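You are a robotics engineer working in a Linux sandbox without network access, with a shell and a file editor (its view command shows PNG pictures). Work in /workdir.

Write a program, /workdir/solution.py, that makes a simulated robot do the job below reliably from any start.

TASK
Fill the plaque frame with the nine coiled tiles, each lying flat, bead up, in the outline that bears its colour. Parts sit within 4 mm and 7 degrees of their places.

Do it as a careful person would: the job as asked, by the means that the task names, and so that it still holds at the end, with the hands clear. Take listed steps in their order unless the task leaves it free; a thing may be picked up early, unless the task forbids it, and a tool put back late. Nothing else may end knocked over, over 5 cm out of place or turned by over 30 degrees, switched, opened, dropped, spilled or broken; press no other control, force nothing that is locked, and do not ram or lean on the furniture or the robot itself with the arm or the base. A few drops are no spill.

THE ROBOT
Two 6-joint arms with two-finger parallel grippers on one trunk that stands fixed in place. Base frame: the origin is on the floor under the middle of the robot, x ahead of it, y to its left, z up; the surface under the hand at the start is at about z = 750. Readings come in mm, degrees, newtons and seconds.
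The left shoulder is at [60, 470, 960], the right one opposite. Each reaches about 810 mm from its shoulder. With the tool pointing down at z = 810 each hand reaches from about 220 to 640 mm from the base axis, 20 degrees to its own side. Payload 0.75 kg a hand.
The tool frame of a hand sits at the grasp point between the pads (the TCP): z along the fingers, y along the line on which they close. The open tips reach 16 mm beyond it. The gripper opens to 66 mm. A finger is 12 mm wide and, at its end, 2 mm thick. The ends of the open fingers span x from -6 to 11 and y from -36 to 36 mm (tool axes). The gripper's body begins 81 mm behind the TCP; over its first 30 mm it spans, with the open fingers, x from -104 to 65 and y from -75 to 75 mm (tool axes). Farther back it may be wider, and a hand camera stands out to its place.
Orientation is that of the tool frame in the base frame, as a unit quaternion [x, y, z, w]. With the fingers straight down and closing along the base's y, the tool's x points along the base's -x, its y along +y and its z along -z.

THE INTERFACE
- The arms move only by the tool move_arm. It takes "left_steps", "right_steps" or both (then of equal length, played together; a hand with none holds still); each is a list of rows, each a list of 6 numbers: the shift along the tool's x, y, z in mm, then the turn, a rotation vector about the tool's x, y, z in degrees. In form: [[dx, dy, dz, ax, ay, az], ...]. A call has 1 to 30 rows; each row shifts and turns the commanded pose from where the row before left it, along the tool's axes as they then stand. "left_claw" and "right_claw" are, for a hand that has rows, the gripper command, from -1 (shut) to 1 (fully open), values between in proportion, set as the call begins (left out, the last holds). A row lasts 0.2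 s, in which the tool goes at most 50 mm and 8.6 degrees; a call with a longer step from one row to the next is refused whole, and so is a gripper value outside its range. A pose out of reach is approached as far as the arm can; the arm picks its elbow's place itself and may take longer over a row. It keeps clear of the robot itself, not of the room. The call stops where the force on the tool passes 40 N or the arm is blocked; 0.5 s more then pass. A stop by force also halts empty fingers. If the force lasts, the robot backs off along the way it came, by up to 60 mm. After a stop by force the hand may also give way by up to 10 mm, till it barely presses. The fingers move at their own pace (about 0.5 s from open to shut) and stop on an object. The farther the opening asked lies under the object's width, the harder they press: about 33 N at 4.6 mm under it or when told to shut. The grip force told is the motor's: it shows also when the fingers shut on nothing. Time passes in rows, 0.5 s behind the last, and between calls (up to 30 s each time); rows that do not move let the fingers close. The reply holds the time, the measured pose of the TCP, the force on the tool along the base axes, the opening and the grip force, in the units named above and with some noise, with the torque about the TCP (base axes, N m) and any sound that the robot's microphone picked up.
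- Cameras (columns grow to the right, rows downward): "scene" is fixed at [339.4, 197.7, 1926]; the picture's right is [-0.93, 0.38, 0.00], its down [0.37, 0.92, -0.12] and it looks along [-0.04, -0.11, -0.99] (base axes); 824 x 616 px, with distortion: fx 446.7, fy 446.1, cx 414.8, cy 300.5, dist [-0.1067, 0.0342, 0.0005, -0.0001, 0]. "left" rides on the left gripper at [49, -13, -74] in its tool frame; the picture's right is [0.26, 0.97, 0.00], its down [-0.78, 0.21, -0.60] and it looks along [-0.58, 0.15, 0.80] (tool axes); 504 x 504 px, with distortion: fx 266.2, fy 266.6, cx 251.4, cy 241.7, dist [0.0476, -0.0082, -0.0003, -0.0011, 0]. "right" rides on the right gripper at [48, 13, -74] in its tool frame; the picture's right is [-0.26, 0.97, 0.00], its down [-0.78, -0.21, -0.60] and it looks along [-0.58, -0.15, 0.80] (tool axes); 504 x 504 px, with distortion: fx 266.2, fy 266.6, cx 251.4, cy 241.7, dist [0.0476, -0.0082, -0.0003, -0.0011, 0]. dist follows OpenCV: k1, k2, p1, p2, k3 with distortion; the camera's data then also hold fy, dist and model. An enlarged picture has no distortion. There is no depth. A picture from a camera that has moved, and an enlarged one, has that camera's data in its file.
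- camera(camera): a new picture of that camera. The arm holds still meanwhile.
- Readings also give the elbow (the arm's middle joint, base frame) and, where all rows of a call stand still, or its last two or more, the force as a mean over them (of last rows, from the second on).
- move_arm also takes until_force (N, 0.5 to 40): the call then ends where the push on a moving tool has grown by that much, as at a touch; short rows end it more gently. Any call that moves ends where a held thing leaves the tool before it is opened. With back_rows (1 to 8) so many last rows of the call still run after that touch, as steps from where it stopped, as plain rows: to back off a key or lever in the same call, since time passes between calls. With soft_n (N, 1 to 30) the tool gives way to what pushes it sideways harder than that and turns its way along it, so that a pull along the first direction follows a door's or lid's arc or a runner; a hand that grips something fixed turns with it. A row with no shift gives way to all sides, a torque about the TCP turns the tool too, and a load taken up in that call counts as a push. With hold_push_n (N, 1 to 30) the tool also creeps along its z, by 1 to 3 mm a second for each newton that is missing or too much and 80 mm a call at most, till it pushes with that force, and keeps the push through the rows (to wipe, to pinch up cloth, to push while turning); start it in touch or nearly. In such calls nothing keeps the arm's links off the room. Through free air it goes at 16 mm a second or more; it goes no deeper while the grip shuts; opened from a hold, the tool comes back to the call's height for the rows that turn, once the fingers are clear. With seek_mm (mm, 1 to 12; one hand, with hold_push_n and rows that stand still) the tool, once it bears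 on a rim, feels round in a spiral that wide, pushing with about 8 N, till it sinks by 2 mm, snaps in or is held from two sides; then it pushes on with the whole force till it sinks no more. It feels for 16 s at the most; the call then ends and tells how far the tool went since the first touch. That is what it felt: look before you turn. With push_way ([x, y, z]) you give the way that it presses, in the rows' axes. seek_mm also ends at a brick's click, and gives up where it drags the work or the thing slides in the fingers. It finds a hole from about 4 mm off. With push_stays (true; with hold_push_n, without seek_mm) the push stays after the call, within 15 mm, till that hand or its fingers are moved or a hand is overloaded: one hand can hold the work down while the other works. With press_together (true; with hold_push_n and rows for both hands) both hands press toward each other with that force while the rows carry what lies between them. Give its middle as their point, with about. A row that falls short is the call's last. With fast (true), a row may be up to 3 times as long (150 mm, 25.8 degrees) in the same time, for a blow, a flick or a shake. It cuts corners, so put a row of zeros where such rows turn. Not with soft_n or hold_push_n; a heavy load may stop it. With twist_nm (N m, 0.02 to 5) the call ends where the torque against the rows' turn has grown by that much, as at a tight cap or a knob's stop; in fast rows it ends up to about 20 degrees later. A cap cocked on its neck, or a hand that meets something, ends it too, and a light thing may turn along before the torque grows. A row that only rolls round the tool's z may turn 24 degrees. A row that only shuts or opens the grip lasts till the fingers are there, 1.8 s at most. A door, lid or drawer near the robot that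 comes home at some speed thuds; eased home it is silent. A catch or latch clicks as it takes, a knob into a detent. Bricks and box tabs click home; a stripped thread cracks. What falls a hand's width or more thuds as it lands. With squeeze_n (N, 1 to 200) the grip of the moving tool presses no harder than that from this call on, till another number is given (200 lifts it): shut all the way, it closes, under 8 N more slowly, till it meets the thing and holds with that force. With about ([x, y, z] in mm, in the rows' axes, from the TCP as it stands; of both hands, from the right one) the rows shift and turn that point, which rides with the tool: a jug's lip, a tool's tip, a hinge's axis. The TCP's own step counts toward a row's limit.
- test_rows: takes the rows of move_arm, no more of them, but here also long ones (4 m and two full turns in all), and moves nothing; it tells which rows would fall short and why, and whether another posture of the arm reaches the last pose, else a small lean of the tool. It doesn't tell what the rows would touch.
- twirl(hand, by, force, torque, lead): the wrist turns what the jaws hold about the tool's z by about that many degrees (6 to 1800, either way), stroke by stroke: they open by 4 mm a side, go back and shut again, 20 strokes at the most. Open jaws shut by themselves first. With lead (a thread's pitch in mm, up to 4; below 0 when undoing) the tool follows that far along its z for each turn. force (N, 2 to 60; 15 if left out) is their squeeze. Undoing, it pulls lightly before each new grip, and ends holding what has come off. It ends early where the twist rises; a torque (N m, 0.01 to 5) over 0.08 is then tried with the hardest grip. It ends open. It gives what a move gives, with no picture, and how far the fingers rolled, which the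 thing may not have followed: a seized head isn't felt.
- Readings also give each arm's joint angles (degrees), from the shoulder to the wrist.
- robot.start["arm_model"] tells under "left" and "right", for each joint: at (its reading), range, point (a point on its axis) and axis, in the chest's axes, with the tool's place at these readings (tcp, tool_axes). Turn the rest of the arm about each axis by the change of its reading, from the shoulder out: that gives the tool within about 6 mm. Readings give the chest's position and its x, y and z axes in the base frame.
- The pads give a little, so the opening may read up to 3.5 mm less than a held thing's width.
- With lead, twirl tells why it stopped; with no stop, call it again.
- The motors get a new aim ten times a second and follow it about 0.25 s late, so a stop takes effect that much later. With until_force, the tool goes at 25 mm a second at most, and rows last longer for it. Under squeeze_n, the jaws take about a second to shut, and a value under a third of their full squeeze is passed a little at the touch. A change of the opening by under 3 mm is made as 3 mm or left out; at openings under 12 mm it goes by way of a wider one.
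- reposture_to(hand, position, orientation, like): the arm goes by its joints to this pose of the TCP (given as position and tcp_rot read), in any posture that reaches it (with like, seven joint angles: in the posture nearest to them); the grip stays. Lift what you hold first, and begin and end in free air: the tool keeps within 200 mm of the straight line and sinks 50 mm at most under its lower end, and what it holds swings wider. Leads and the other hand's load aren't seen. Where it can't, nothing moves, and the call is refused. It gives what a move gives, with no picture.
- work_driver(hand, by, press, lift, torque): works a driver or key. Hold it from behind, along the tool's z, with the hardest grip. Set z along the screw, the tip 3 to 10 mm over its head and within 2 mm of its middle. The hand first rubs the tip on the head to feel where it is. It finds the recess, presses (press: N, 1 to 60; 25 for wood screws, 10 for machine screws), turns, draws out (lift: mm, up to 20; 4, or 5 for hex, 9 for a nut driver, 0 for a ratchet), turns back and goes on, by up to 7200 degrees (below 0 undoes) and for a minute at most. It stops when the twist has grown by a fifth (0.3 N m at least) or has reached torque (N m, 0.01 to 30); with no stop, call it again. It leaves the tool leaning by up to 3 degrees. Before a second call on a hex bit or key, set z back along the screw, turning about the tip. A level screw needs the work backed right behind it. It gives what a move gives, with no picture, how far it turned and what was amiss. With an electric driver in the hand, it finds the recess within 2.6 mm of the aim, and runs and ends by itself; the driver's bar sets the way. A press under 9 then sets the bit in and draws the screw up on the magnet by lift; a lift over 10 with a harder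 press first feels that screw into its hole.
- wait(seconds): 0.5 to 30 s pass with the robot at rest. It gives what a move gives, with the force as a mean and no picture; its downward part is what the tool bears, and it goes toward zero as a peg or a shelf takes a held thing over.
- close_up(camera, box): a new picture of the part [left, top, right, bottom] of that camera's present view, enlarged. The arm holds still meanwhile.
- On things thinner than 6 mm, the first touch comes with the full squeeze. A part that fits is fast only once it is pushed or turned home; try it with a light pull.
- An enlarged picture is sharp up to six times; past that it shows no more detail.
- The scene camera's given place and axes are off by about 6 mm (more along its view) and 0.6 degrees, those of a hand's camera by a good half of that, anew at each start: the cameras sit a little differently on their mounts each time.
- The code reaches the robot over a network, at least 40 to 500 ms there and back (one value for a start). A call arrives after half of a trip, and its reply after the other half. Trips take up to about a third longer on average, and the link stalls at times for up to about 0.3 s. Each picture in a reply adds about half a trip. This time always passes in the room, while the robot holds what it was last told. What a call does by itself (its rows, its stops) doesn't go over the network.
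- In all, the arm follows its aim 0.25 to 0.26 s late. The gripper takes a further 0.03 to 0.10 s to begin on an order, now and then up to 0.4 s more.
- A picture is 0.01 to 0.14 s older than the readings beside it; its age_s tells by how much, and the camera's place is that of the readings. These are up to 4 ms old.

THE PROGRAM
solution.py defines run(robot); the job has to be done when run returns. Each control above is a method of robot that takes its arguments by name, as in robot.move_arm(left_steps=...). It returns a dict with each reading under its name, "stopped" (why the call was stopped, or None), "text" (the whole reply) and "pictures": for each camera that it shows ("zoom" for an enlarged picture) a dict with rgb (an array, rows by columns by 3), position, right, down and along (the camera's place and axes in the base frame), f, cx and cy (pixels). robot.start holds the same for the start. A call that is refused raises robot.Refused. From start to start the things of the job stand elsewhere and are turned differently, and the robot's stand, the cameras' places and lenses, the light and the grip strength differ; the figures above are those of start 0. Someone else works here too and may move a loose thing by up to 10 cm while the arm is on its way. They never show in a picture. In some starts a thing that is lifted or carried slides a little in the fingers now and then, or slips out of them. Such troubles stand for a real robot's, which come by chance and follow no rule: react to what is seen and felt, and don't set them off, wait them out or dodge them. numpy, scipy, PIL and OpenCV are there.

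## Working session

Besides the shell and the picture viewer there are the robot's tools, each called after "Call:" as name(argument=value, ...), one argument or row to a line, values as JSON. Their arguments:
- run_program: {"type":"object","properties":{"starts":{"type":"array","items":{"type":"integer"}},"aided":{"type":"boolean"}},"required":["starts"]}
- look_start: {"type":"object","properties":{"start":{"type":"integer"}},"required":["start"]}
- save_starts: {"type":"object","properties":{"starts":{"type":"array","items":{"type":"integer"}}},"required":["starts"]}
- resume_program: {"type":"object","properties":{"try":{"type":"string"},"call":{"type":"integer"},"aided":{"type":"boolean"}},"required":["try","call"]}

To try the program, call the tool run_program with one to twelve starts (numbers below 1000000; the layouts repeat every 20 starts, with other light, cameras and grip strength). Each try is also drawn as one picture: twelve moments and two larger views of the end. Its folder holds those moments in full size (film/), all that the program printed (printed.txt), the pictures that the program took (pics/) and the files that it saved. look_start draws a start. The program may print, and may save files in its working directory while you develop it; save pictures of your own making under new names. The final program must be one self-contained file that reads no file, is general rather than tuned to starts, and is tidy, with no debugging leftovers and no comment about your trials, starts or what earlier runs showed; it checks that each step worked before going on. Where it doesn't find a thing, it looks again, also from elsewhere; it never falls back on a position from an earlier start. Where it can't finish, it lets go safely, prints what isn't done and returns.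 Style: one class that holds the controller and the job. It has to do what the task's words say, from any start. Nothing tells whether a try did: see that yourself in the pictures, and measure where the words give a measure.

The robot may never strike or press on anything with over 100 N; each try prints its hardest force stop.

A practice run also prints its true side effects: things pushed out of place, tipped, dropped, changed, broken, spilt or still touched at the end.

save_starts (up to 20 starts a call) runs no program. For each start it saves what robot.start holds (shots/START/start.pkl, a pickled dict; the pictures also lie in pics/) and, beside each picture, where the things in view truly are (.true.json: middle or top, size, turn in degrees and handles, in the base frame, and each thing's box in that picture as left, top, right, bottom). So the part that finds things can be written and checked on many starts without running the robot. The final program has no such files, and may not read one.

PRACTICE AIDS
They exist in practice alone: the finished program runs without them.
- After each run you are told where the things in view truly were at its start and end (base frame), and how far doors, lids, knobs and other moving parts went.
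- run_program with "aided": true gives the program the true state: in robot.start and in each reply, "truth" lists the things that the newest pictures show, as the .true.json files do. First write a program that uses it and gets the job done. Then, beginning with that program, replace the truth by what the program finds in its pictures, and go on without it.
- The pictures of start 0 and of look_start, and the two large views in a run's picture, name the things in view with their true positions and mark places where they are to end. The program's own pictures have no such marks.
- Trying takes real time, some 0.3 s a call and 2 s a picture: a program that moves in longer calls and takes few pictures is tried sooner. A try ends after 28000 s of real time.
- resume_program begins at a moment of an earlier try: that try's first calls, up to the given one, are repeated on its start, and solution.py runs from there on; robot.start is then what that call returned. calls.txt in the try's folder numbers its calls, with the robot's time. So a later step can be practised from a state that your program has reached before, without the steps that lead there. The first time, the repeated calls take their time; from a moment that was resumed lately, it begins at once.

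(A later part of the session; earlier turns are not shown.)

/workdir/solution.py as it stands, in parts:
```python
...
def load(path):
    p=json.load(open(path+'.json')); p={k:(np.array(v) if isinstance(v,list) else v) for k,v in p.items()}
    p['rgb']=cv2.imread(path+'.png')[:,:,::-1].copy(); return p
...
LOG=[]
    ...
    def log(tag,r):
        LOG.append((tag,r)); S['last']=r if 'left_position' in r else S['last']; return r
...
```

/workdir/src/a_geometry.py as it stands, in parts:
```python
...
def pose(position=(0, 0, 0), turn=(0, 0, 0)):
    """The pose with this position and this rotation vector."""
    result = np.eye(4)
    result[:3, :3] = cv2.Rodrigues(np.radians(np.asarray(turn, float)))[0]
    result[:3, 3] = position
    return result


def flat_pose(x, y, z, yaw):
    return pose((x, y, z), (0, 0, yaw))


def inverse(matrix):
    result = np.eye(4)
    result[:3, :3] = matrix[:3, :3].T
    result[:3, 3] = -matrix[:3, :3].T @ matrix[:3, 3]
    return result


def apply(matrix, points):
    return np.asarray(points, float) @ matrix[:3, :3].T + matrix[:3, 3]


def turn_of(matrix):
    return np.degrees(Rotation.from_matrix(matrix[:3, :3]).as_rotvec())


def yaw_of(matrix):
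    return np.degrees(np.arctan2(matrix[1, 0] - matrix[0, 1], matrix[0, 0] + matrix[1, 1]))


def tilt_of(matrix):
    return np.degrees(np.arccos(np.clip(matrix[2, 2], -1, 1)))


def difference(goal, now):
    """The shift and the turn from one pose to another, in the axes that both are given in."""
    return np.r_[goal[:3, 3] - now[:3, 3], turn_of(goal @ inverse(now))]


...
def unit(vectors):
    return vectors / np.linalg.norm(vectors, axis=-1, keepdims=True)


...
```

```bash
cd /workdir; python3 -c "
import cv2,numpy as np
ims=[cv2.imread('runs/004_start1/pics/%s.png'%n) for n in ('022_left','027_left','114_left','118_left','121_left','136_left')]
cv2.imwrite('v/a.png',np.vstack([np.hstack(ims[:3]),np.hstack(ims[3:])]))
"
```

```text
(no output)
```

View /workdir/v/a.png

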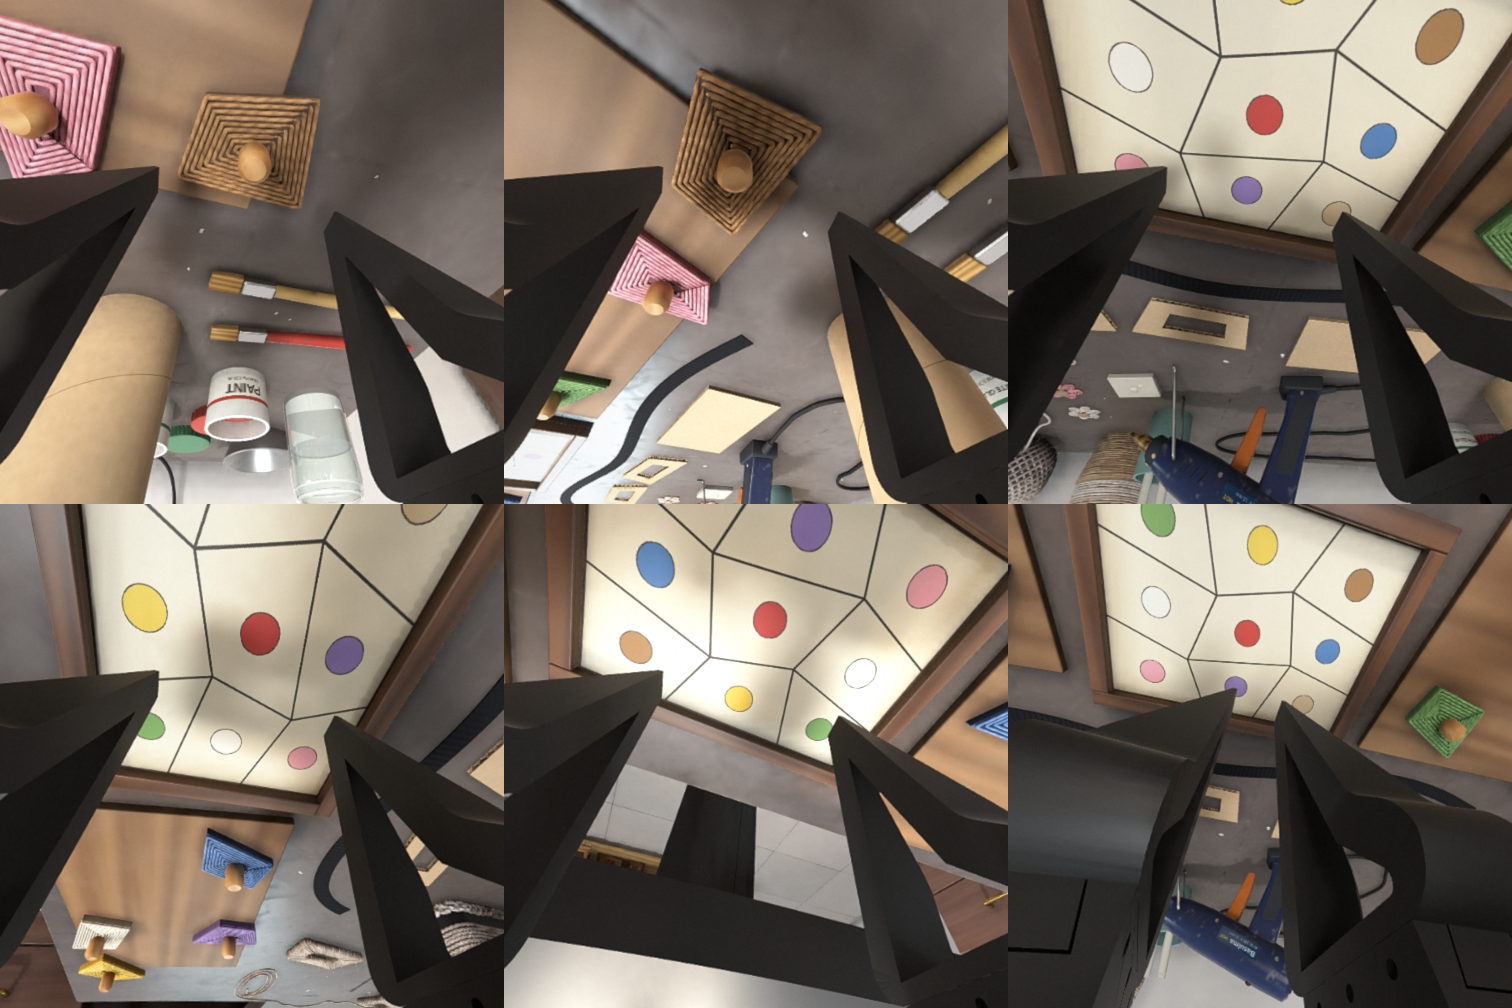

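```bash
cd /workdir; rm -f fits.pkl.bak plq.pkl; cat > src/c_arm.py <<'EOF'

# ---------------------------------------------------------------- the arms

Chain = namedtuple("Chain", "points axes angles tool")
JOINTS = [0, 1, 3, 4, 5, 6]           # the third of the seven readings is no joint
DOWN = pose(turn=(0, 180, 0))


def make_chain(model, chest):
    tool = np.eye(4)
    tool[:3, :3] = Rotation.from_matrix(np.transpose(model["tool_axes"])).as_matrix()
    tool[:3, 3] = model["tcp"]
    return Chain(apply(chest, model["point"])[JOINTS], unit(np.array(model["axis"])[JOINTS]) @ chest[:3, :3].T,
                 np.array(model["at"])[JOINTS], chest @ tool)


def forward(chain, joints):
    """The tool's pose, a point on each joint's axis, and the axes."""
    link, points, axes = np.eye(4), [], []
    for point, axis, angle in zip(chain.points, chain.axes, joints - chain.angles):
        points.append(apply(link, point))
        axes.append(link[:3, :3] @ axis)
        hinge = pose(turn=angle * axis)
        hinge[:3, 3] = point - hinge[:3, :3] @ point
        link = link @ hinge
    return link @ chain.tool, np.array(points), np.array(axes)


def levers(points, axes, place):
    """How a place shifts and turns for each degree about each axis."""
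    return np.c_[np.radians(np.cross(axes, place - points)), axes].T


def solve_joints(chain, goal, joints):
    """The joint angles near the given ones that bring the tool to a pose."""
    for _ in range(60):
        tool, points, axes = forward(chain, joints)
        miss, jacobian = difference(goal, tool), levers(points, axes, tool[:3, 3])
        if np.abs(miss).max() < 1e-3:
            break
        step = np.linalg.solve(jacobian.T @ jacobian + 1e-3 * np.eye(6), jacobian.T @ miss)
        joints = joints + step * min(1, 15 / np.abs(step).max())
    return joints


def half_turns(angle):
    return (angle + 180) % 360 - 180


def bearing(chain, position):
    x, y = (position - chain.points[1])[:2]
    return np.degrees(np.arctan2(y, x))


def to_stance(chain, tool):
    """A downward tool pose as position, lean about x and y, and roll away from the arm's own bearing."""
    upright = tool @ DOWN
    axis = np.cross((0, 0, 1), upright[:3, 2])
    lean = axis * tilt_of(upright) / (np.linalg.norm(axis) + 1e-12)
    return np.r_[tool[:3, 3], lean[:2], half_turns(yaw_of(upright) - bearing(chain, tool[:3, 3]))]


def from_stance(chain, stance):
    yaw = stance[5] + bearing(chain, stance[:3])
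    return pose(stance[:3], (*stance[3:5], 0)) @ flat_pose(0, 0, 0, yaw) @ DOWN


def route(chain, start, goal, step=30.0, turn=7.0):
    """Poses along the straight way between two downward poses, on which the wrist keeps within its roll."""
    first, last = to_stance(chain, start), to_stance(chain, goal)
    count = 1
    while True:
        poses = [from_stance(chain, stance) for stance in np.linspace(first, last, count + 1)]
        rows = np.array(rows_through(poses))
        excess = max(np.linalg.norm(rows[:, :3], axis=1).max() / step, np.linalg.norm(rows[:, 3:], axis=1).max() / turn)
        if excess <= 1:
            return poses[1:]
        count = int(count * excess) + 1


def rows_through(poses):
    steps = [inverse(before) @ after for before, after in zip(poses, poses[1:])]
    return [[*map(float, step[:3, 3]), *map(float, turn_of(step))] for step in steps]

EOF
cat > exp1.py <<'EOF'
import pickle
from types import SimpleNamespace
def run(robot):
    st=robot.start; LOG=[]
    h='left'; chain=make_chain(st['arm_model'][h],pose(st['chest position']))
    def readpose(r):
        T=np.eye(4); T[:3,:3]=Rotation.from_quat(r[h+'_tcp_rot']).as_matrix(); T[:3,3]=r[h+'_position']; return T
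    S=SimpleNamespace(cmd=readpose(st),q=chain.angles,r=st)
    def note(tag,r,qs=None):
        S.r=r; S.q=solve_joints(chain,readpose(r),np.array(r[h+'_joint angles'])[JOINTS])
        LOG.append((tag,r['clock'],S.q,solve_joints(chain,S.cmd,S.q),qs,r['stopped'],r[h+'_contact_force']))
    def send(tag,poses,qs=None,**kw):
        for i in range(0,len(poses),30):
            part=poses[i:i+30]; r=robot.move_arm(left_steps=rows_through([S.cmd]+part),**kw); S.cmd=part[-1]
        note(tag,r,qs)
    F=lambda q: forward(chain,q)[0]
    T=readpose(st); T=flat_pose(*T[:3,3],0)@DOWN
    try:
        r=robot.reposture_to(hand=h,position=list(map(float,T[:3,3])),orientation=[0,1,0,0],like=st[h+'_joint angles']); S.cmd=T; note('repost',r); print(r['text'][:330])
    except robot.Refused as e: print('refused',e)
    PLAY=np.array([0.5,2.5,1.2,2.0,1.1,0.5])
    rng=np.random.default_rng(0)
    lead=np.zeros(6)
    for k,(x,y,yaw) in enumerate([(400,150,-40),(330,20,-140),(480,180,40),(330,450,0),(420,280,-90)]):
        G=flat_pose(x,y,840,yaw)@DOWN
        send('travel',route(chain,S.cmd,pose((0,0,45))@G))
        qs=solve_joints(chain,G,S.q)
        way=np.sign(solve_joints(chain,pose((0,0,-10))@G,qs)-qs); way[[0,3,5]]=1; way[2]=1
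        if k==0: print(way,solve_joints(chain,pose((0,0,-10))@G,qs)-qs)
        for mode in ('B','C'):
            for it in range(6):
                if it==3: qs=solve_joints(chain,pose(rng.normal(0,1.5,3))@G@pose(turn=rng.normal(0,.7,3)),qs)
                back=way*(PLAY+(0.8 if mode=='B' else 1.5))
                n=3 if mode=='B' else 6
                c=qs+lead
                poses=route(chain,S.cmd,F(c-back))+[F(c-back)]*2+[F(c-back*t) for t in np.linspace(1,0,n+1)[1:]**(1 if mode=='B' else 1.5)]
                send((mode,k,it),poses,qs); lead=lead+qs-S.q
                if it==2: note(('wait',k),robot.wait(seconds=2),qs)
            qd=solve_joints(chain,pose((0,0,-6))@F(S.q),qs); q0=S.q; c0=solve_joints(chain,S.cmd,S.q)
            send(('down6',k),[F(c0+(qd-q0)*t) for t in (.33,.67,1)],qd)
            qd=solve_joints(chain,pose((0,0,-14))@F(q0),qs); c1=solve_joints(chain,S.cmd,S.q)
            send(('down14',k),[F(c1+(c0+qd-q0-c1)*t) for t in (.33,.67,1)],qd)
        # small steps, one way, then the other
        c=solve_joints(chain,S.cmd,S.q)
        if k<3:
            for i in range(8):
                c=c+way*0.08; send(('fine',k,i),[F(c)])
            for i in range(16):
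                c=c-way*PLAY*0.1; send(('rev',k,i),[F(c)])
    pickle.dump((chain._asdict(),LOG),open('log.pkl','wb'))
EOF
cat src/a_geometry.py src/c_arm.py exp1.py > solution.py; python3 - <<'EOF'
import pickle,numpy as np
st=pickle.load(open('/workdir/shots/0/start.pkl','rb'))
print(st['left_position'],st['left_tcp_rot'],st['left_joint angles'],{k:v for k,v in st['pictures']['left'].items() if k!='rgb'})
EOF
```

```text
[286.8, 34.2, 1046.3] [0.003, 1.0, 0.008, -0.003] [62.5, 29.5, 0.0, 50.1, 0.0, 101.4, 62.2] {'position': array([ 239.2,   20.4, 1121.6]), 'right': array([-0.2519,  0.9676,  0.0175]), 'down': array([0.7809, 0.1925, 0.5943]), 'along': array([ 0.5717,  0.1633, -0.804 ]), 'f': 266.2, 'cx': 251.4, 'cy': 241.7, 'fy': 266.6, 'dist': array([ 0.0476, -0.0082, -0.0003, -0.0011,  0.    ]), 'model': 'radial', 'age_s': 0.025}
```

Call:
run_program(
  starts=[1,10],
  aided=true,
)

```text
start 1: the program ran to its end; ended at 264 s after 168 calls; force stops 0; side effects: none; picture: runs/005_start1/film.png
truly, at the start (base frame, mm): plaque frame middle [435.0, 90.0, 758.0], turned -90.0 degrees; coiled tile middle [495.0, 527.0, 770.0], turned -79.0 degrees; coiled tile middle [355.0, -361.0, 770.0], turned 129.0 degrees; coiled tile middle [471.0, 276.0, 770.0], turned -102.0 degrees; coiled tile middle [461.0, -88.0, 770.0], turned 167.0 degrees; coiled tile middle [373.0, 417.0, 770.0], turned 55.0 degrees; coiled tile middle [351.0, -243.0, 770.0], turned -88.0 degrees; coiled tile middle [334.0, 298.0, 770.0], turned 110.0 degrees; coiled tile middle [489.0, -234.0, 770.0], turned -7.0 degrees; coiled tile middle [500.0, 447.0, 770.0], turned -178.0 degrees; tile board middle [417.0, -203.0, 754.0], turned -86.0 degrees; flat glue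 brush middle [595.0, 620.0, 755.0], turned -92.0 degrees; tile board middle [426.0, 382.0, 754.0], turned -92.0 degrees; flat paint brush middle [650.0, 630.0, 755.0], turned -86.0 degrees; fully wound handle middle [635.0, -305.0, 754.0], turned -22.0 degrees; bare cardboard vase middle [665.0, 470.0, 825.0], turned -90.0 degrees
truly, at the end (base frame, mm): plaque frame middle [435.0, 90.0, 758.0], turned -90.0 degrees; coiled tile middle [495.0, 527.0, 770.0], turned -79.0 degrees; coiled tile middle [355.0, -361.0, 770.0], turned 129.0 degrees; coiled tile middle [461.0, -88.0, 770.0], turned 167.0 degrees; coiled tile middle [373.0, 417.0, 770.0], turned 55.0 degrees; coiled tile middle [351.0, -243.0, 770.0], turned -88.0 degrees; coiled tile middle [334.0, 298.0, 770.0], turned 110.0 degrees; coiled tile middle [489.0, -234.0, 770.0], turned -7.0 degrees; coiled tile middle [500.0, 447.0, 770.0], turned -178.0 degrees; tile board middle [426.0, 382.0, 754.0], turned -92.0 degrees; cardboard base panel middle [635.0, 250.0, 752.0], turned -87.0 degrees; black ribbon middle [567.0, 102.0, 751.0], its own corners [[547.0, 312.0, 751.0], [547.0, -102.0, 751.0], [617.0, -177.0, 751.0], [588.0, 402.0, 751.0]], 100% lying open; tile board middle [417.0, -203.0, 754.0], turned -86.0 degrees; bare cardboard frame middle [630.0, 75.0, 752.0], turned -95.0 degrees; bare cardboard vase middle [665.0, 470.0, 825.0], turned -90.0 degrees; loaded glue stick middle [725.0, 199.0, 883.0], slid to 0.0 (shut -28.0, open 72.0)
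truly, parts that move: loaded glue stick slides from -28 (shut) to 72 (open) mm: 0 at the start, 0 to 0 on the way, 0 at the end
clock: 0.8
left_position: [382.0, 630.9, 945.5]
left_tcp_rot: [-0.002, 1.0, -0.004, -0.01]
left_contact_force: [4.3, 3.1, 1.0]
left_moment: [-0.09, 0.14, -0.01]
left_grip_width: 65.9
left_gripper_force: 0.0
left_joint angles: [-26.6, 4.8, 0.0, 106.4, 0.0, 70.0, -26.4]
left_elbow: [136.2, 508.2, 1254.1]
right_position: [394.1, -3
[ 1.  1.  1.  1. -1.  1.] [-1.74829253e-08  9.61121826e-01  4.77319422e-01  1.67651322e-04
 -1.43849150e+00 -2.04064369e-04]

start 10: the program ran to its end; ended at 315 s after 168 calls; force stops 0; side effects: none; picture: runs/005_start10/film.png
truly, at the start (base frame, mm): plaque frame middle [335.0, 190.0, 758.0], turned -90.0 degrees; coiled tile middle [256.0, 554.0, 770.0], turned -48.0 degrees; coiled tile middle [251.0, -210.0, 770.0], turned -48.0 degrees; coiled tile middle [376.0, 362.0, 770.0], turned 66.0 degrees; coiled tile middle [432.0, 27.0, 768.0], turned -62.0 degrees; coiled tile middle [263.0, 642.0, 770.0], turned 2.0 degrees; coiled tile middle [417.0, -148.0, 770.0], turned -112.0 degrees; coiled tile middle [246.0, 425.0, 770.0], turned 97.0 degrees; coiled tile middle [278.0, -34.0, 770.0], turned -110.0 degrees; coiled tile middle [406.0, 495.0, 770.0], turned -159.0 degrees; tile board middle [325.0, -108.0, 754.0], turned -90.0 degrees; fully wound handle middle [535.0, -205.0, 754.0], turned -22.0 degrees; loose twine end middle [523.0, -391.0, 752.0]; bare cardboard frame middle [535.0, 45.0, 752.0], turned -82.0 degrees; woven basket middle [680.0, -90.0, 804.0], turned -8.0 degrees; twine rosette middle [615.0, 40.0, 753.0], turned -90.0 degrees
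truly, at the end (base frame, mm): plaque frame middle [335.0, 190.0, 758.0], turned -90.0 degrees; coiled tile middle [256.0, 554.0, 770.0], turned -48.0 degrees; coiled tile middle [251.0, -210.0, 770.0], turned -48.0 degrees; coiled tile middle [376.0, 362.0, 770.0], turned 66.0 degrees; coiled tile middle [432.0, 27.0, 768.0], turned -62.0 degrees; coiled tile middle [263.0, 642.0, 770.0], turned 2.0 degrees; coiled tile middle [417.0, -148.0, 770.0], turned -112.0 degrees; coiled tile middle [246.0, 425.0, 770.0], turned 97.0 degrees; coiled tile middle [278.0, -34.0, 770.0], turned -110.0 degrees; coiled tile middle [406.0, 495.0, 770.0], turned -159.0 degrees; black ribbon middle [467.0, 201.0, 751.0], its own corners [[447.0, 411.0, 751.0], [447.0, -2.0, 751.0], [517.0, -77.0, 751.0], [488.0, 502.0, 751.0]], 100% lying open; cardboard base panel middle [535.0, 350.0, 752.0], turned -87.0 degrees; bare cardboard frame middle [530.0, 175.0, 752.0], turned -95.0 degrees; loaded glue stick middle [625.0, 299.0, 883.0], slid to 0.0 (shut -28.0, open 72.0); glue gun middle [640.0, 231.0, 827.0], turned -78.0 degrees; glue gun trigger middle [636.0, 251.0, 809.0], turned to -0.0 degrees (shut 0.0, open 20.0)
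truly, parts that move: glue gun trigger turns from 0 (shut) to 20 (open) degrees: -0 at the start, -0 to -0 on the way, -0 at the end; wire stand turns from 105 (shut) to 0 (open) degrees: 0 at the start, 0 to 0 on the way, 0 at the end; loaded glue stick slides from -28 (shut) to 72 (open) mm: 0 at the start, 0 to 0 on the way, 0 at the end
clock: 1.0
left_position: [270.2, 103.6, 1062.6]
left_tcp_rot: [0.003, 1.0, 0.007, -0.003]
left_contact_force: [1.6, -3.3, 2.0]
left_moment: [0.14, 0.11, 0.0]
left_grip_width: 66.0
left_gripper_force: 0.1
left_joint angles: [60.2, 13.2, 0.0, 72.3, 0.0, 95.5, 59.9]
left_elbow: [123.1, 360.0, 1238.9]
right_position: [381.3, -167.9
[ 1.  1.  1.  1. -1.  1.] [ 8.78902284e-09  9.60519552e-01  4.78947224e-01  6.88763840e-05
 -1.43951380e+00 -7.87603349e-05]
```

```bash
cd /workdir; cat > t5.py <<'EOF'
from lib import *
import sys
for s in sys.argv[1:]:
    ch,L=pickle.load(open(f'runs/{s}/log.pkl','rb')); ch=Chain(**ch)
    for tag,t,q,c,qs,stop,f in L:
        if tag[0] in('fine','rev'): continue
        if qs is None: print(tag,'lead',c-q); continue
        d=difference(forward(ch,q)[0],forward(ch,qs)[0])
        if tag[1] in (0,1,2): print(tag,'dq',q-qs,'d',d)
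EOF
python3 t5.py 005_start1
```

```text
repost lead [-0.08 -1.03  0.15  0.1  -0.36 -0.34]
travel lead [-0.1  -0.   -1.68 -0.    0.81  0.14]
('B', 0, 0) dq [ 0.04 -0.05  0.32 -0.07 -0.13 -0.06] d [-1.1   0.9  -1.1   0.15  0.07 -0.13]
('B', 0, 1) dq [-0.2   0.19 -0.24  0.03  0.42 -0.35] d [ 0.8   1.4  -0.4   0.23  0.28 -0.13]
('B', 0, 2) dq [ 0.19 -0.14  0.4  -0.45 -0.59  0.54] d [-0.2  -0.1  -0.7   0.06 -0.51  0.12]
('wait', 0) dq [ 0.2  -0.04  0.45 -0.4  -0.63  0.52] d [-0.6  -0.   -1.7   0.1  -0.4   0.12]
('B', 0, 3) dq [-0.18  0.26 -0.33  0.42  0.26 -0.38] d [ 0.51 -0.2  -0.66 -0.13  0.4   0.01]
('B', 0, 4) dq [-0.11 -0.43  0.36  0.03  0.04 -0.  ] d [-0.49  1.6   1.84 -0.04 -0.    0.12]
('B', 0, 5) dq [ 0.25  0.33 -0.18 -0.29  0.06  0.26] d [-0.69 -1.   -1.86  0.33 -0.02 -0.13]
('down6', 0) dq [ 0.01  0.   -0.13  0.    0.13  0.01] d [ 0.2 -0.3  0.6  0.   0.  -0. ]
('down14', 0) dq [ 0.04  0.17 -0.4   0.    0.23  0.04] d [ 0.7 -1.1  0.4  0.   0.   0. ]
('C', 0, 0) dq [-0.04  0.35 -0.86  0.22  0.29 -0.28] d [ 2.31 -2.6   1.14 -0.29 -0.03 -0.13]
('C', 0, 1) dq [-0.09 -0.23  0.55  0.15 -0.39  0.21] d [-0.89  1.2  -0.66 -0.14  0.04  0.37]
('C', 0, 2) dq [ 0.05  0.02 -0.17 -0.34  0.26 -0.14] d [ 0.51  0.4   0.64  0.29 -0.12 -0.35]
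('wait', 0) dq [ 0.09  0.06 -0.05 -0.46  0.14 -0.03] d [ 0.21  0.7  -0.26  0.4  -0.16 -0.35]
('C', 0, 3) dq [ 0.04 -0.01 -0.25 -0.04  0.19  0.46] d [ 0.54 -0.72  1.26 -0.03 -0.09  0.4 ]
('C', 0, 4) dq [ 0.    0.03  0.21  0.01 -0.22 -0.32] d [-0.46  0.38 -1.24  0.02  0.02 -0.32]
('C', 0, 5) dq [ 0.07 -0.17  0.34  0.18 -0.08  0.02] d [-1.76  0.18 -0.14 -0.06  0.17  0.04]
('down6', 0) dq [-0.03  0.05 -0.17  0.11  0.34 -0.09] d [-0.2   0.1   0.4   0.08  0.22  0.  ]
('down14', 0) dq [ 0.03 -0.04 -0.4   0.    0.44  0.02] d [ 0.6 -0.9  2.1  0.   0.  -0. ]
travel lead [-0.08 -0.28 -0.84  0.11 -0.03 -0.23]
('B', 1, 0) dq [ 0.05  0.33 -0.59 -0.26  0.33  0.27] d [ 1.   -0.9  -0.1   0.19 -0.18  0.13]
('B', 1, 1) dq [-0.17 -0.16  0.52  0.14 -0.45 -0.49] d [ 0.5   1.3  -1.1  -0.15  0.07 -0.27]
('B', 1, 2) dq [ 0.14  0.02 -0.28  0.24  0.3   0.3 ] d [-1.6  -1.4   1.2  -0.08  0.22  0.24]
('wait', 1) dq [ 0.17  0.17 -0.22  0.31  0.34  0.19] d [-2.4  -1.   -0.5   0.1   0.4   0.13]
('B', 1, 3) dq [-0.2   0.22 -0.33 -0.1   0.24 -0.25] d [ 2.09  0.73 -0.43  0.17 -0.01 -0.09]
('B', 1, 4) dq [ 0.17 -0.24 -0.12  0.06  0.29  0.16] d [-1.41 -0.97  2.77 -0.09  0.02  0.02]
('B', 1, 5) dq [-0.09 -0.04  0.37  0.04 -0.28 -0.08] d [ 0.09  1.13 -1.43  0.02  0.06  0.02]
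('down6', 1) dq [ 0.04 -0.17  0.18 -0.   -0.01  0.04] d [-0.6  0.3  0.7  0.   0.  -0. ]
('down14', 1) dq [ 0.03  0.11 -0.08 -0.   -0.03  0.03] d [-0.1 -0.4 -0.6  0.   0.  -0. ]
('C', 1, 0) dq [ 0.09 -0.22  0.55 -0.03 -0.52  0.12] d [-0.91  0.23 -0.63 -0.15 -0.13  0.02]
('C', 1, 1) dq [ 0.01  0.24 -0.48 -0.22  0.36 -0.15] d [ 0.99 -0.37  0.17  0.21 -0.12 -0.23]
('C', 1, 2) dq [ 0.06  0.02 -0.12  0.02  0.25  0.33] d [-0.71 -0.07  0.37  0.13  0.1   0.27]
('wait', 1) dq [ 0.09 -0.02  0.1   0.02  0.08  0.35] d [-1.11  0.23 -0.33  0.13  0.1   0.27]
('C', 1, 3) dq [-0.11 -0.14  0.4   0.07 -0.42 -0.38] d [ 0.48  0.74 -0.71 -0.17 -0.02 -0.24]
('C', 1, 4) dq [-0.25  0.13 -0.04 -0.    0.09 -0.02] d [ 1.78  1.54 -1.01  0.16  0.09  0.23]
('C', 1, 5) dq [ 0.27  0.03 -0.01 -0.04 -0.2   0.04] d [-1.62 -1.76 -0.21 -0.13 -0.13 -0.24]
('down6', 1) dq [ 0.04 -0.2   0.07 -0.1  -0.    0.07] d [ 0.   -0.1   1.5  -0.07 -0.15  0.  ]
('down14', 1) dq [ 0.02 -0.43  0.37 -0.1  -0.08  0.17] d [-0.3   0.7   2.1  -0.07 -0.15  0.11]
travel lead [-0.12 -1.05 -1.12 -0.1   0.13  0.4 ]
('B', 2, 0) dq [ 0.04 -0.2   0.07  0.07  0.03  0.25] d [-0.4  -0.4   1.4  -0.11 -0.04  0.24]
('B', 2, 1) dq [-0.11 -0.02 -0.32  0.04  0.09 -0.24] d [ 1.7  -0.2   1.7  -0.18 -0.19 -0.12]
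('B', 2, 2) dq [ 0.14 -0.12  0.06 -0.07  0.16  0.05] d [-1.1  -0.5   0.8   0.11  0.04 -0.12]
('wait', 2) dq [ 0.12 -0.04  0.08  0.03  0.12 -0.01] d [-1.3  -0.5   0.    0.07  0.15 -0.12]
('B', 2, 3) dq [-0.09 -0.04  0.    0.29  0.19 -0.06] d [-0.56  0.26  0.32 -0.13  0.28  0.14]
('B', 2, 4) dq [ 0.11 -0.11  0.11 -0.36  0.01  0.28] d [-0.26  0.36  0.42  0.28 -0.18  0.03]
('B', 2, 5) dq [-0.14  0.41 -0.49  0.22  0.33 -0.19] d [ 0.84  0.06 -1.28 -0.02  0.32  0.03]
('down6', 2) dq [ 0.    0.06  0.21  0.   -0.26  0.11] d [-0.3   0.2  -1.5   0.   -0.    0.11]
('down14', 2) dq [ 0.   -0.08  0.13  0.   -0.05  0.11] d [-0.3   0.2   0.1   0.   -0.    0.11]
('C', 2, 0) dq [-0.07 -0.15  0.56 -0.22 -0.59 -0.31] d [ 0.14  1.46 -1.38  0.06 -0.26 -0.33]
('C', 2, 1) dq [-0.03  0.   -0.23  0.19  0.32  0.18] d [-0.06 -0.34  1.12 -0.09  0.17  0.29]
('C', 2, 2) dq [ 0.16  0.    0.41 -0.09 -0.36 -0.14] d [-1.46 -0.34 -1.98  0.09 -0.   -0.33]
('wait', 2) dq [ 0.13  0.05  0.41  0.01 -0.34 -0.2 ] d [-1.66 -0.34 -2.38  0.05  0.11 -0.33]
('C', 2, 3) dq [-0.    0.17 -0.36  0.02  0.14  0.48] d [ 0.91 -0.69  0.24 -0.04 -0.03  0.49]
('C', 2, 4) dq [-0.08 -0.29  0.11  0.1   0.04 -0.35] d [ 0.11  0.41  2.04 -0.15 -0.07 -0.24]
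('C', 2, 5) dq [-0.12 -0.06  0.06  0.17 -0.24 -0.06] d [ 0.81  0.11  0.24 -0.26 -0.11  0.13]
('down6', 2) dq [ 0.11 -0.04 -0.01 -0.    0.05  0.11] d [-0.6 -0.8  0.4 -0.  -0.  -0. ]
('down14', 2) dq [ 0.13 -0.15  0.16 -0.1  -0.07  0.17] d [-0.7  -0.5   0.6   0.04 -0.11  0.  ]
travel lead [-0.52 -1.25  0.49 -0.21  0.09 -0.39]
travel lead [ 0.   -0.13 -0.49 -0.15 -0.15 -0.25]
```

```bash
cd /workdir; cat > t5.py <<'EOF'
from lib import *
import sys
import matplotlib
EOF
python3 -c "import matplotlib; print(matplotlib.__version__)"; cat > t5.py <<'EOF'
from lib import *
import sys
for s in sys.argv[1:]:
    ch,L=pickle.load(open(f'runs/{s}/log.pkl','rb')); ch=Chain(**ch)
    print(s)
    for k in range(5):
        A=np.array([c-q for tag,t,q,c,qs,stop,f in L if tag[0] in 'BC' and tag[1]==k]); print(k,'lead mean',A.mean(0),'sd',A.std(0))
    prev=None
    for tag,t,q,c,qs,stop,f in L:
        if tag[0] in('fine','rev') and tag[1]==1: print(tag,round(t,1),'step',q-prev,'lead',c-q)
        prev=q
EOF
python3 t5.py 005_start1 005_start10
```

```text
005_start1
0 lead mean [ 0.08 -0.19 -0.06  0.19 -0.1   0.1 ] sd [0.09 0.18 0.32 0.16 0.2  0.18]
1 lead mean [ 0.05 -0.32  0.18  0.19 -0.36  0.08] sd [0.1  0.12 0.27 0.12 0.24 0.16]
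2 lead mean [ 0.07 -0.08  0.1   0.11 -0.43  0.16] sd [0.08 0.12 0.18 0.12 0.21 0.17]
3 lead mean [ 0.09  0.37  0.24 -0.05 -0.71  0.34] sd [0.13 0.14 0.17 0.2  0.33 0.25]
4 lead mean [ 0.05  0.13  0.28  0.04 -0.53  0.24] sd [0.12 0.14 0.18 0.12 0.19 0.25]
('fine', 1, 0) 103.2 step [ 0.08  0.12  0.05  0.   -0.18  0.08] lead [ 0.02  0.05 -0.38  0.42  0.07  0.02]
('fine', 1, 1) 103.9 step [-0.02  0.25  0.16  0.41  0.02 -0.17] lead [ 0.11 -0.12 -0.46  0.09 -0.04  0.27]
('fine', 1, 2) 104.7 step [ 0.14  0.13 -0.08 -0.14  0.04  0.19] lead [ 0.05 -0.17 -0.3   0.31 -0.15  0.16]
('fine', 1, 3) 105.5 step [ 0.12  0.04  0.01  0.12 -0.03 -0.04] lead [ 0.02 -0.13 -0.23  0.27 -0.21  0.28]
('fine', 1, 4) 106.3 step [ 0.09  0.05  0.06  0.13 -0.09  0.4 ] lead [ 0.01 -0.09 -0.21  0.22 -0.2  -0.04]
('fine', 1, 5) 107.0 step [ 0.04  0.06 -0.05  0.   -0.01  0.03] lead [ 0.05 -0.07 -0.08  0.3  -0.27  0.  ]
('fine', 1, 6) 107.8 step [ 0.19  0.02  0.46  0.01 -0.48  0.18] lead [-0.06 -0.01 -0.46  0.37  0.14 -0.1 ]
('fine', 1, 7) 108.6 step [ 0.04  0.17  0.21  0.42  0.04 -0.01] lead [-0.03 -0.1  -0.59  0.03  0.01 -0.  ]
('rev', 1, 0) 109.4 step [-0.01  0.05 -0.06 -0.15  0.1   0.05] lead [-0.07 -0.4  -0.65 -0.02  0.03 -0.1 ]
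('rev', 1, 1) 110.3 step [ 0.   -0.05 -0.1  -0.44  0.43  0.07] lead [-0.12 -0.6  -0.67  0.21 -0.3  -0.22]
('rev', 1, 2) 111.0 step [ 0.   -0.   -0.25  0.04  0.03 -0.12] lead [-0.17 -0.84 -0.54 -0.03 -0.21 -0.15]
('rev', 1, 3) 111.8 step [-0.14 -0.02  0.02 -0.    0.   -0.03] lead [-0.08 -1.07 -0.68 -0.23 -0.11 -0.17]
('rev', 1, 4) 112.6 step [ 0.02  0.03 -0.13 -0.51  0.12 -0.15] lead [-0.14 -1.36 -0.67  0.08 -0.12 -0.07]
('rev', 1, 5) 113.4 step [ 0.02  0.02 -0.11 -0.15  0.19 -0.03] lead [-0.22 -1.62 -0.68  0.03 -0.2  -0.09]
('rev', 1, 6) 114.2 step [-0.02 -0.05 -0.28  0.05  0.11 -0.04] lead [-0.24 -1.82 -0.52 -0.22 -0.2  -0.1 ]
('rev', 1, 7) 114.9 step [-0.04 -0.34  0.07 -0.27 -0.25 -0.08] lead [-0.26 -1.74 -0.71 -0.14  0.16 -0.07]
('rev', 1, 8) 115.7 step [-0.11 -0.11  0.06 -0.05  0.27  0.05] lead [-0.19 -1.88 -0.89 -0.3   0.   -0.17]
('rev', 1, 9) 116.5 step [-0.02 -0.08 -0.23 -0.34  0.12 -0.04] lead [-0.23 -2.05 -0.78 -0.16 -0.01 -0.18]
('rev', 1, 10) 117.2 step [-0.01 -0.24 -0.17 -0.22  0.25 -0.04] lead [-0.27 -2.06 -0.74 -0.14 -0.15 -0.19]
('rev', 1, 11) 118.0 step [-0.01 -0.1  -0.3  -0.31  0.11 -0.05] lead [-0.31 -2.21 -0.56 -0.03 -0.15 -0.19]
('rev', 1, 12) 118.9 step [-0.05 -0.29 -0.09 -0.22  0.22  0.02] lead [-0.3  -2.17 -0.58 -0.01 -0.26 -0.26]
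('rev', 1, 13) 119.7 step [-0.17 -0.19 -0.29 -0.1   0.35 -0.25] lead [-0.19 -2.23 -0.41 -0.12 -0.5  -0.06]
('rev', 1, 14) 120.5 step [-0.   -0.59 -0.12 -0.33 -0.06 -0.  ] lead [-0.23 -1.89 -0.41  0.02 -0.33 -0.11]
('rev', 1, 15) 121.2 step [ 0.   -0.05 -0.21 -0.02  0.37  0.  ] lead [-0.29 -2.1  -0.32 -0.16 -0.6  -0.16]
005_start10
0 lead mean [ 0.11 -0.36 -0.01  0.19 -0.19  0.22] sd [0.06 0.12 0.22 0.09 0.24 0.17]
1 lead mean [ 0.11 -0.29 -0.14  0.25 -0.11  0.2 ] sd [0.05 0.14 0.21 0.07 0.17 0.12]
2 lead mean [ 0.01 -0.25  0.12  0.17 -0.34  0.23] sd [0.04 0.12 0.24 0.06 0.21 0.1 ]
3 lead mean [ 0.04  0.01  0.28  0.21 -0.55  0.19] sd [0.11 0.16 0.11 0.18 0.11 0.28]
4 lead mean [ 0.14 -0.13  0.16  0.13 -0.31  0.4 ] sd [0.09 0.11 0.18 0.13 0.21 0.19]
('fine', 1, 0) 122.0 step [ 0.04  0.01  0.18  0.   -0.2   0.04] lead [ 0.01 -0.39  0.18  0.41 -0.37  0.28]
('fine', 1, 1) 123.1 step [ 0.09  0.11  0.03  0.   -0.13  0.09] lead [-0.   -0.42  0.24  0.49 -0.32  0.27]
('fine', 1, 2) 124.2 step [-0.01 -0.    0.22  0.51 -0.24  0.16] lead [ 0.09 -0.33  0.1   0.06 -0.16  0.2 ]
('fine', 1, 3) 125.3 step [ 0.17  0.14  0.05 -0.04  0.03  0.08] lead [-0.   -0.39  0.13  0.19 -0.28  0.2 ]
('fine', 1, 4) 126.5 step [ 0.05  0.06  0.3  -0.02 -0.25  0.05] lead [ 0.03 -0.37 -0.09  0.29 -0.11  0.22]
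('fine', 1, 5) 127.6 step [ 0.11  0.11  0.07 -0.02 -0.06  0.11] lead [ 0.   -0.4  -0.08  0.39 -0.12  0.19]
('fine', 1, 6) 128.8 step [ 0.07  0.09 -0.09  0.1   0.13 -0.08] lead [ 0.02 -0.41  0.09  0.37 -0.33  0.35]
('fine', 1, 7) 129.9 step [ 0.12  0.    0.04  0.   -0.04  0.12] lead [-0.03 -0.33  0.13  0.45 -0.37  0.31]
('rev', 1, 0) 131.1 step [ 0.   -0.    0.07  0.   -0.06  0.  ] lead [-0.08 -0.58 -0.06  0.25 -0.2   0.26]
('rev', 1, 1) 132.2 step [ 0.01 -0.06  0.11  0.   -0.05  0.01] lead [-0.14 -0.77 -0.28  0.04 -0.04  0.2 ]
('rev', 1, 2) 133.3 step [-0.01  0.08 -0.24 -0.07  0.5  -0.02] lead [-0.17 -1.1  -0.16 -0.08 -0.43  0.17]
('rev', 1, 3) 134.4 step [-0.04 -0.03 -0.07 -0.36  0.04  0.1 ] lead [-0.18 -1.32 -0.21  0.08 -0.36  0.02]
('rev', 1, 4) 135.4 step [-0.01  0.05 -0.13 -0.12  0.07 -0.07] lead [-0.23 -1.61 -0.2   0.01 -0.31  0.04]
('rev', 1, 5) 136.4 step [-0.08 -0.04 -0.   -0.    0.04  0.03] lead [-0.2  -1.82 -0.32 -0.19 -0.24 -0.04]
('rev', 1, 6) 137.5 step [-0.08 -0.13 -0.03 -0.29 -0.24 -0.07] lead [-0.17 -1.94 -0.41 -0.1   0.11 -0.02]
('rev', 1, 7) 138.6 step [-0.03 -0.04  0.01 -0.    0.03 -0.03] lead [-0.19 -2.15 -0.54 -0.3   0.19 -0.04]
('rev', 1, 8) 139.6 step [ 0.03 -0.34 -0.15 -0.46  0.29  0.09] lead [-0.27 -2.07 -0.51 -0.04  0.01 -0.17]
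('rev', 1, 9) 140.7 step [-0.14 -0.01 -0.33 -0.03  0.45 -0.03] lead [-0.18 -2.3  -0.3  -0.21 -0.33 -0.2 ]
('rev', 1, 10) 141.8 step [-0.03 -0.25 -0.21 -0.32  0.17 -0.28] lead [-0.2  -2.31 -0.21 -0.1  -0.38  0.03]
('rev', 1, 11) 142.9 step [ 0.01 -0.72  0.1  -0.29 -0.37  0.11] lead [-0.26 -1.84 -0.43 -0.01  0.1  -0.13]
('rev', 1, 12) 144.1 step [-0.11  0.05 -0.13  0.07  0.33 -0.14] lead [-0.2  -2.13 -0.43 -0.28 -0.12 -0.04]
('rev', 1, 13) 145.2 step [-0.   -0.14 -0.15 -0.45  0.08  0.15] lead [-0.25 -2.24 -0.4  -0.03 -0.09 -0.24]
('rev', 1, 14) 146.3 step [-0.17 -0.21 -0.26  0.03  0.36 -0.08] lead [-0.12 -2.29 -0.26 -0.26 -0.34 -0.21]
('rev', 1, 15) 147.3 step [ 0.03 -0.47 -0.22 -0.45 -0.09 -0.19] lead [-0.2  -2.07 -0.16 -0.01 -0.13 -0.07]Traceback (most recent call last):
  File "<string>", line 1, in <module>
    import matplotlib; print(matplotlib.__version__)
    ^^^^^^^^^^^^^^^^^
ModuleNotFoundError: No module named 'matplotlib'
```

```bash
cd /workdir; cat > exp1.py <<'EOF'
import pickle
from types import SimpleNamespace
def run(robot):
    st=robot.start; LOG=[]
    h='left'; chain=make_chain(st['arm_model'][h],pose(st['chest position']))
    def readpose(r):
        T=np.eye(4); T[:3,:3]=Rotation.from_quat(r[h+'_tcp_rot']).as_matrix(); T[:3,3]=r[h+'_position']; return T
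    S=SimpleNamespace(cmd=readpose(st),q=chain.angles,r=st)
    def note(tag,r,qs=None):
        S.r=r; S.q=solve_joints(chain,readpose(r),np.array(r[h+'_joint angles'])[JOINTS])
        LOG.append((tag,r['clock'],S.q,solve_joints(chain,S.cmd,S.q),S.cmd,readpose(r),np.array(r[h+'_joint angles'])[JOINTS],r[h+'_contact_force']))
    def send(tag,poses,qs=None,**kw):
        for i in range(0,len(poses),30):
            part=poses[i:i+30]; r=robot.move_arm(left_steps=rows_through([S.cmd]+part),**kw); S.cmd=part[-1]
        note(tag,r,qs)
    F=lambda q: forward(chain,q)[0]
    T=readpose(st); T=flat_pose(*T[:3,3],0)@DOWN
    r=robot.reposture_to(hand=h,position=list(map(float,T[:3,3])),orientation=[0,1,0,0],like=st[h+'_joint angles']); S.cmd=T; note(('repost',),r)
    G=flat_pose(400,150,850,-40)@DOWN
    send(('travel',),route(chain,S.cmd,pose((0,0,45))@G)); send(('travel',),route(chain,S.cmd,G))
    for i in range(5): send(('still',i),[S.cmd])
    for j in range(6):
        c=solve_joints(chain,S.cmd,S.q); c[j]+=1.2*(-1 if j==4 else 1); send(('pre',j),[F(c)])
        for i in range(14):
            c[j]+=0.06*(-1 if j==4 else 1); send(('joint',j,i),[F(c)])
    for j in range(3):
        d=np.eye(3)[j]*(-1 if j==2 else 1)
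        send(('pre',j),[pose(d*5)@S.cmd])
        for i in range(16): send(('cart',j,i),[pose(d*.25)@S.cmd])
    pickle.dump((chain._asdict(),LOG),open('log.pkl','wb'))
EOF
cat src/a_geometry.py src/c_arm.py exp1.py > solution.py
```

```text
(no output)
```

Call:
run_program(
  starts=[1],
)

```text
start 1: the program ran to its end; ended at 119 s after 149 calls; force stops 0; side effects: none; picture: runs/006_start1/film.png
truly, at the start (base frame, mm): plaque frame middle [435.0, 90.0, 758.0], turned -90.0 degrees; coiled tile middle [495.0, 527.0, 770.0], turned -79.0 degrees; coiled tile middle [355.0, -361.0, 770.0], turned 129.0 degrees; coiled tile middle [471.0, 276.0, 770.0], turned -102.0 degrees; coiled tile middle [461.0, -88.0, 770.0], turned 167.0 degrees; coiled tile middle [373.0, 417.0, 770.0], turned 55.0 degrees; coiled tile middle [351.0, -243.0, 770.0], turned -88.0 degrees; coiled tile middle [334.0, 298.0, 770.0], turned 110.0 degrees; coiled tile middle [489.0, -234.0, 770.0], turned -7.0 degrees; coiled tile middle [500.0, 447.0, 770.0], turned -178.0 degrees; tile board middle [417.0, -203.0, 754.0], turned -86.0 degrees; flat glue brush middle [595.0, 620.0, 755.0], turned -92.0 degrees; tile board middle [426.0, 382.0, 754.0], turned -92.0 degrees; flat paint brush middle [650.0, 630.0, 755.0], turned -86.0 degrees; fully wound handle middle [635.0, -305.0, 754.0], turned -22.0 degrees; bare cardboard vase middle [665.0, 470.0, 825.0], turned -90.0 degrees
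truly, at the end (base frame, mm): plaque frame middle [435.0, 90.0, 758.0], turned -90.0 degrees; coiled tile middle [495.0, 527.0, 770.0], turned -79.0 degrees; coiled tile middle [355.0, -361.0, 770.0], turned 129.0 degrees; coiled tile middle [471.0, 276.0, 770.0], turned -102.0 degrees; coiled tile middle [461.0, -88.0, 770.0], turned 167.0 degrees; coiled tile middle [373.0, 417.0, 770.0], turned 55.0 degrees; coiled tile middle [351.0, -243.0, 770.0], turned -88.0 degrees; coiled tile middle [489.0, -234.0, 770.0], turned -7.0 degrees; coiled tile middle [500.0, 447.0, 770.0], turned -178.0 degrees; black ribbon middle [567.0, 102.0, 751.0], its own corners [[547.0, 312.0, 751.0], [547.0, -102.0, 751.0], [617.0, -177.0, 751.0], [588.0, 402.0, 751.0]], 100% lying open; tile board middle [426.0, 382.0, 754.0], turned -92.0 degrees; bare cardboard frame middle [630.0, 75.0, 752.0], turned -95.0 degrees; tile board middle [417.0, -203.0, 754.0], turned -86.0 degrees; cardboard base panel middle [635.0, 250.0, 752.0], turned -87.0 degrees; bare cardboard frame middle [635.0, -55.0, 752.0], turned -82.0 degrees; fully wound handle middle [635.0, -305.0, 754.0], turned -22.0 degrees
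truly, parts that move: loaded glue stick slides from -28 (shut) to 72 (open) mm: 0 at the start, 0 to 0 on the way, 0 at the end
```

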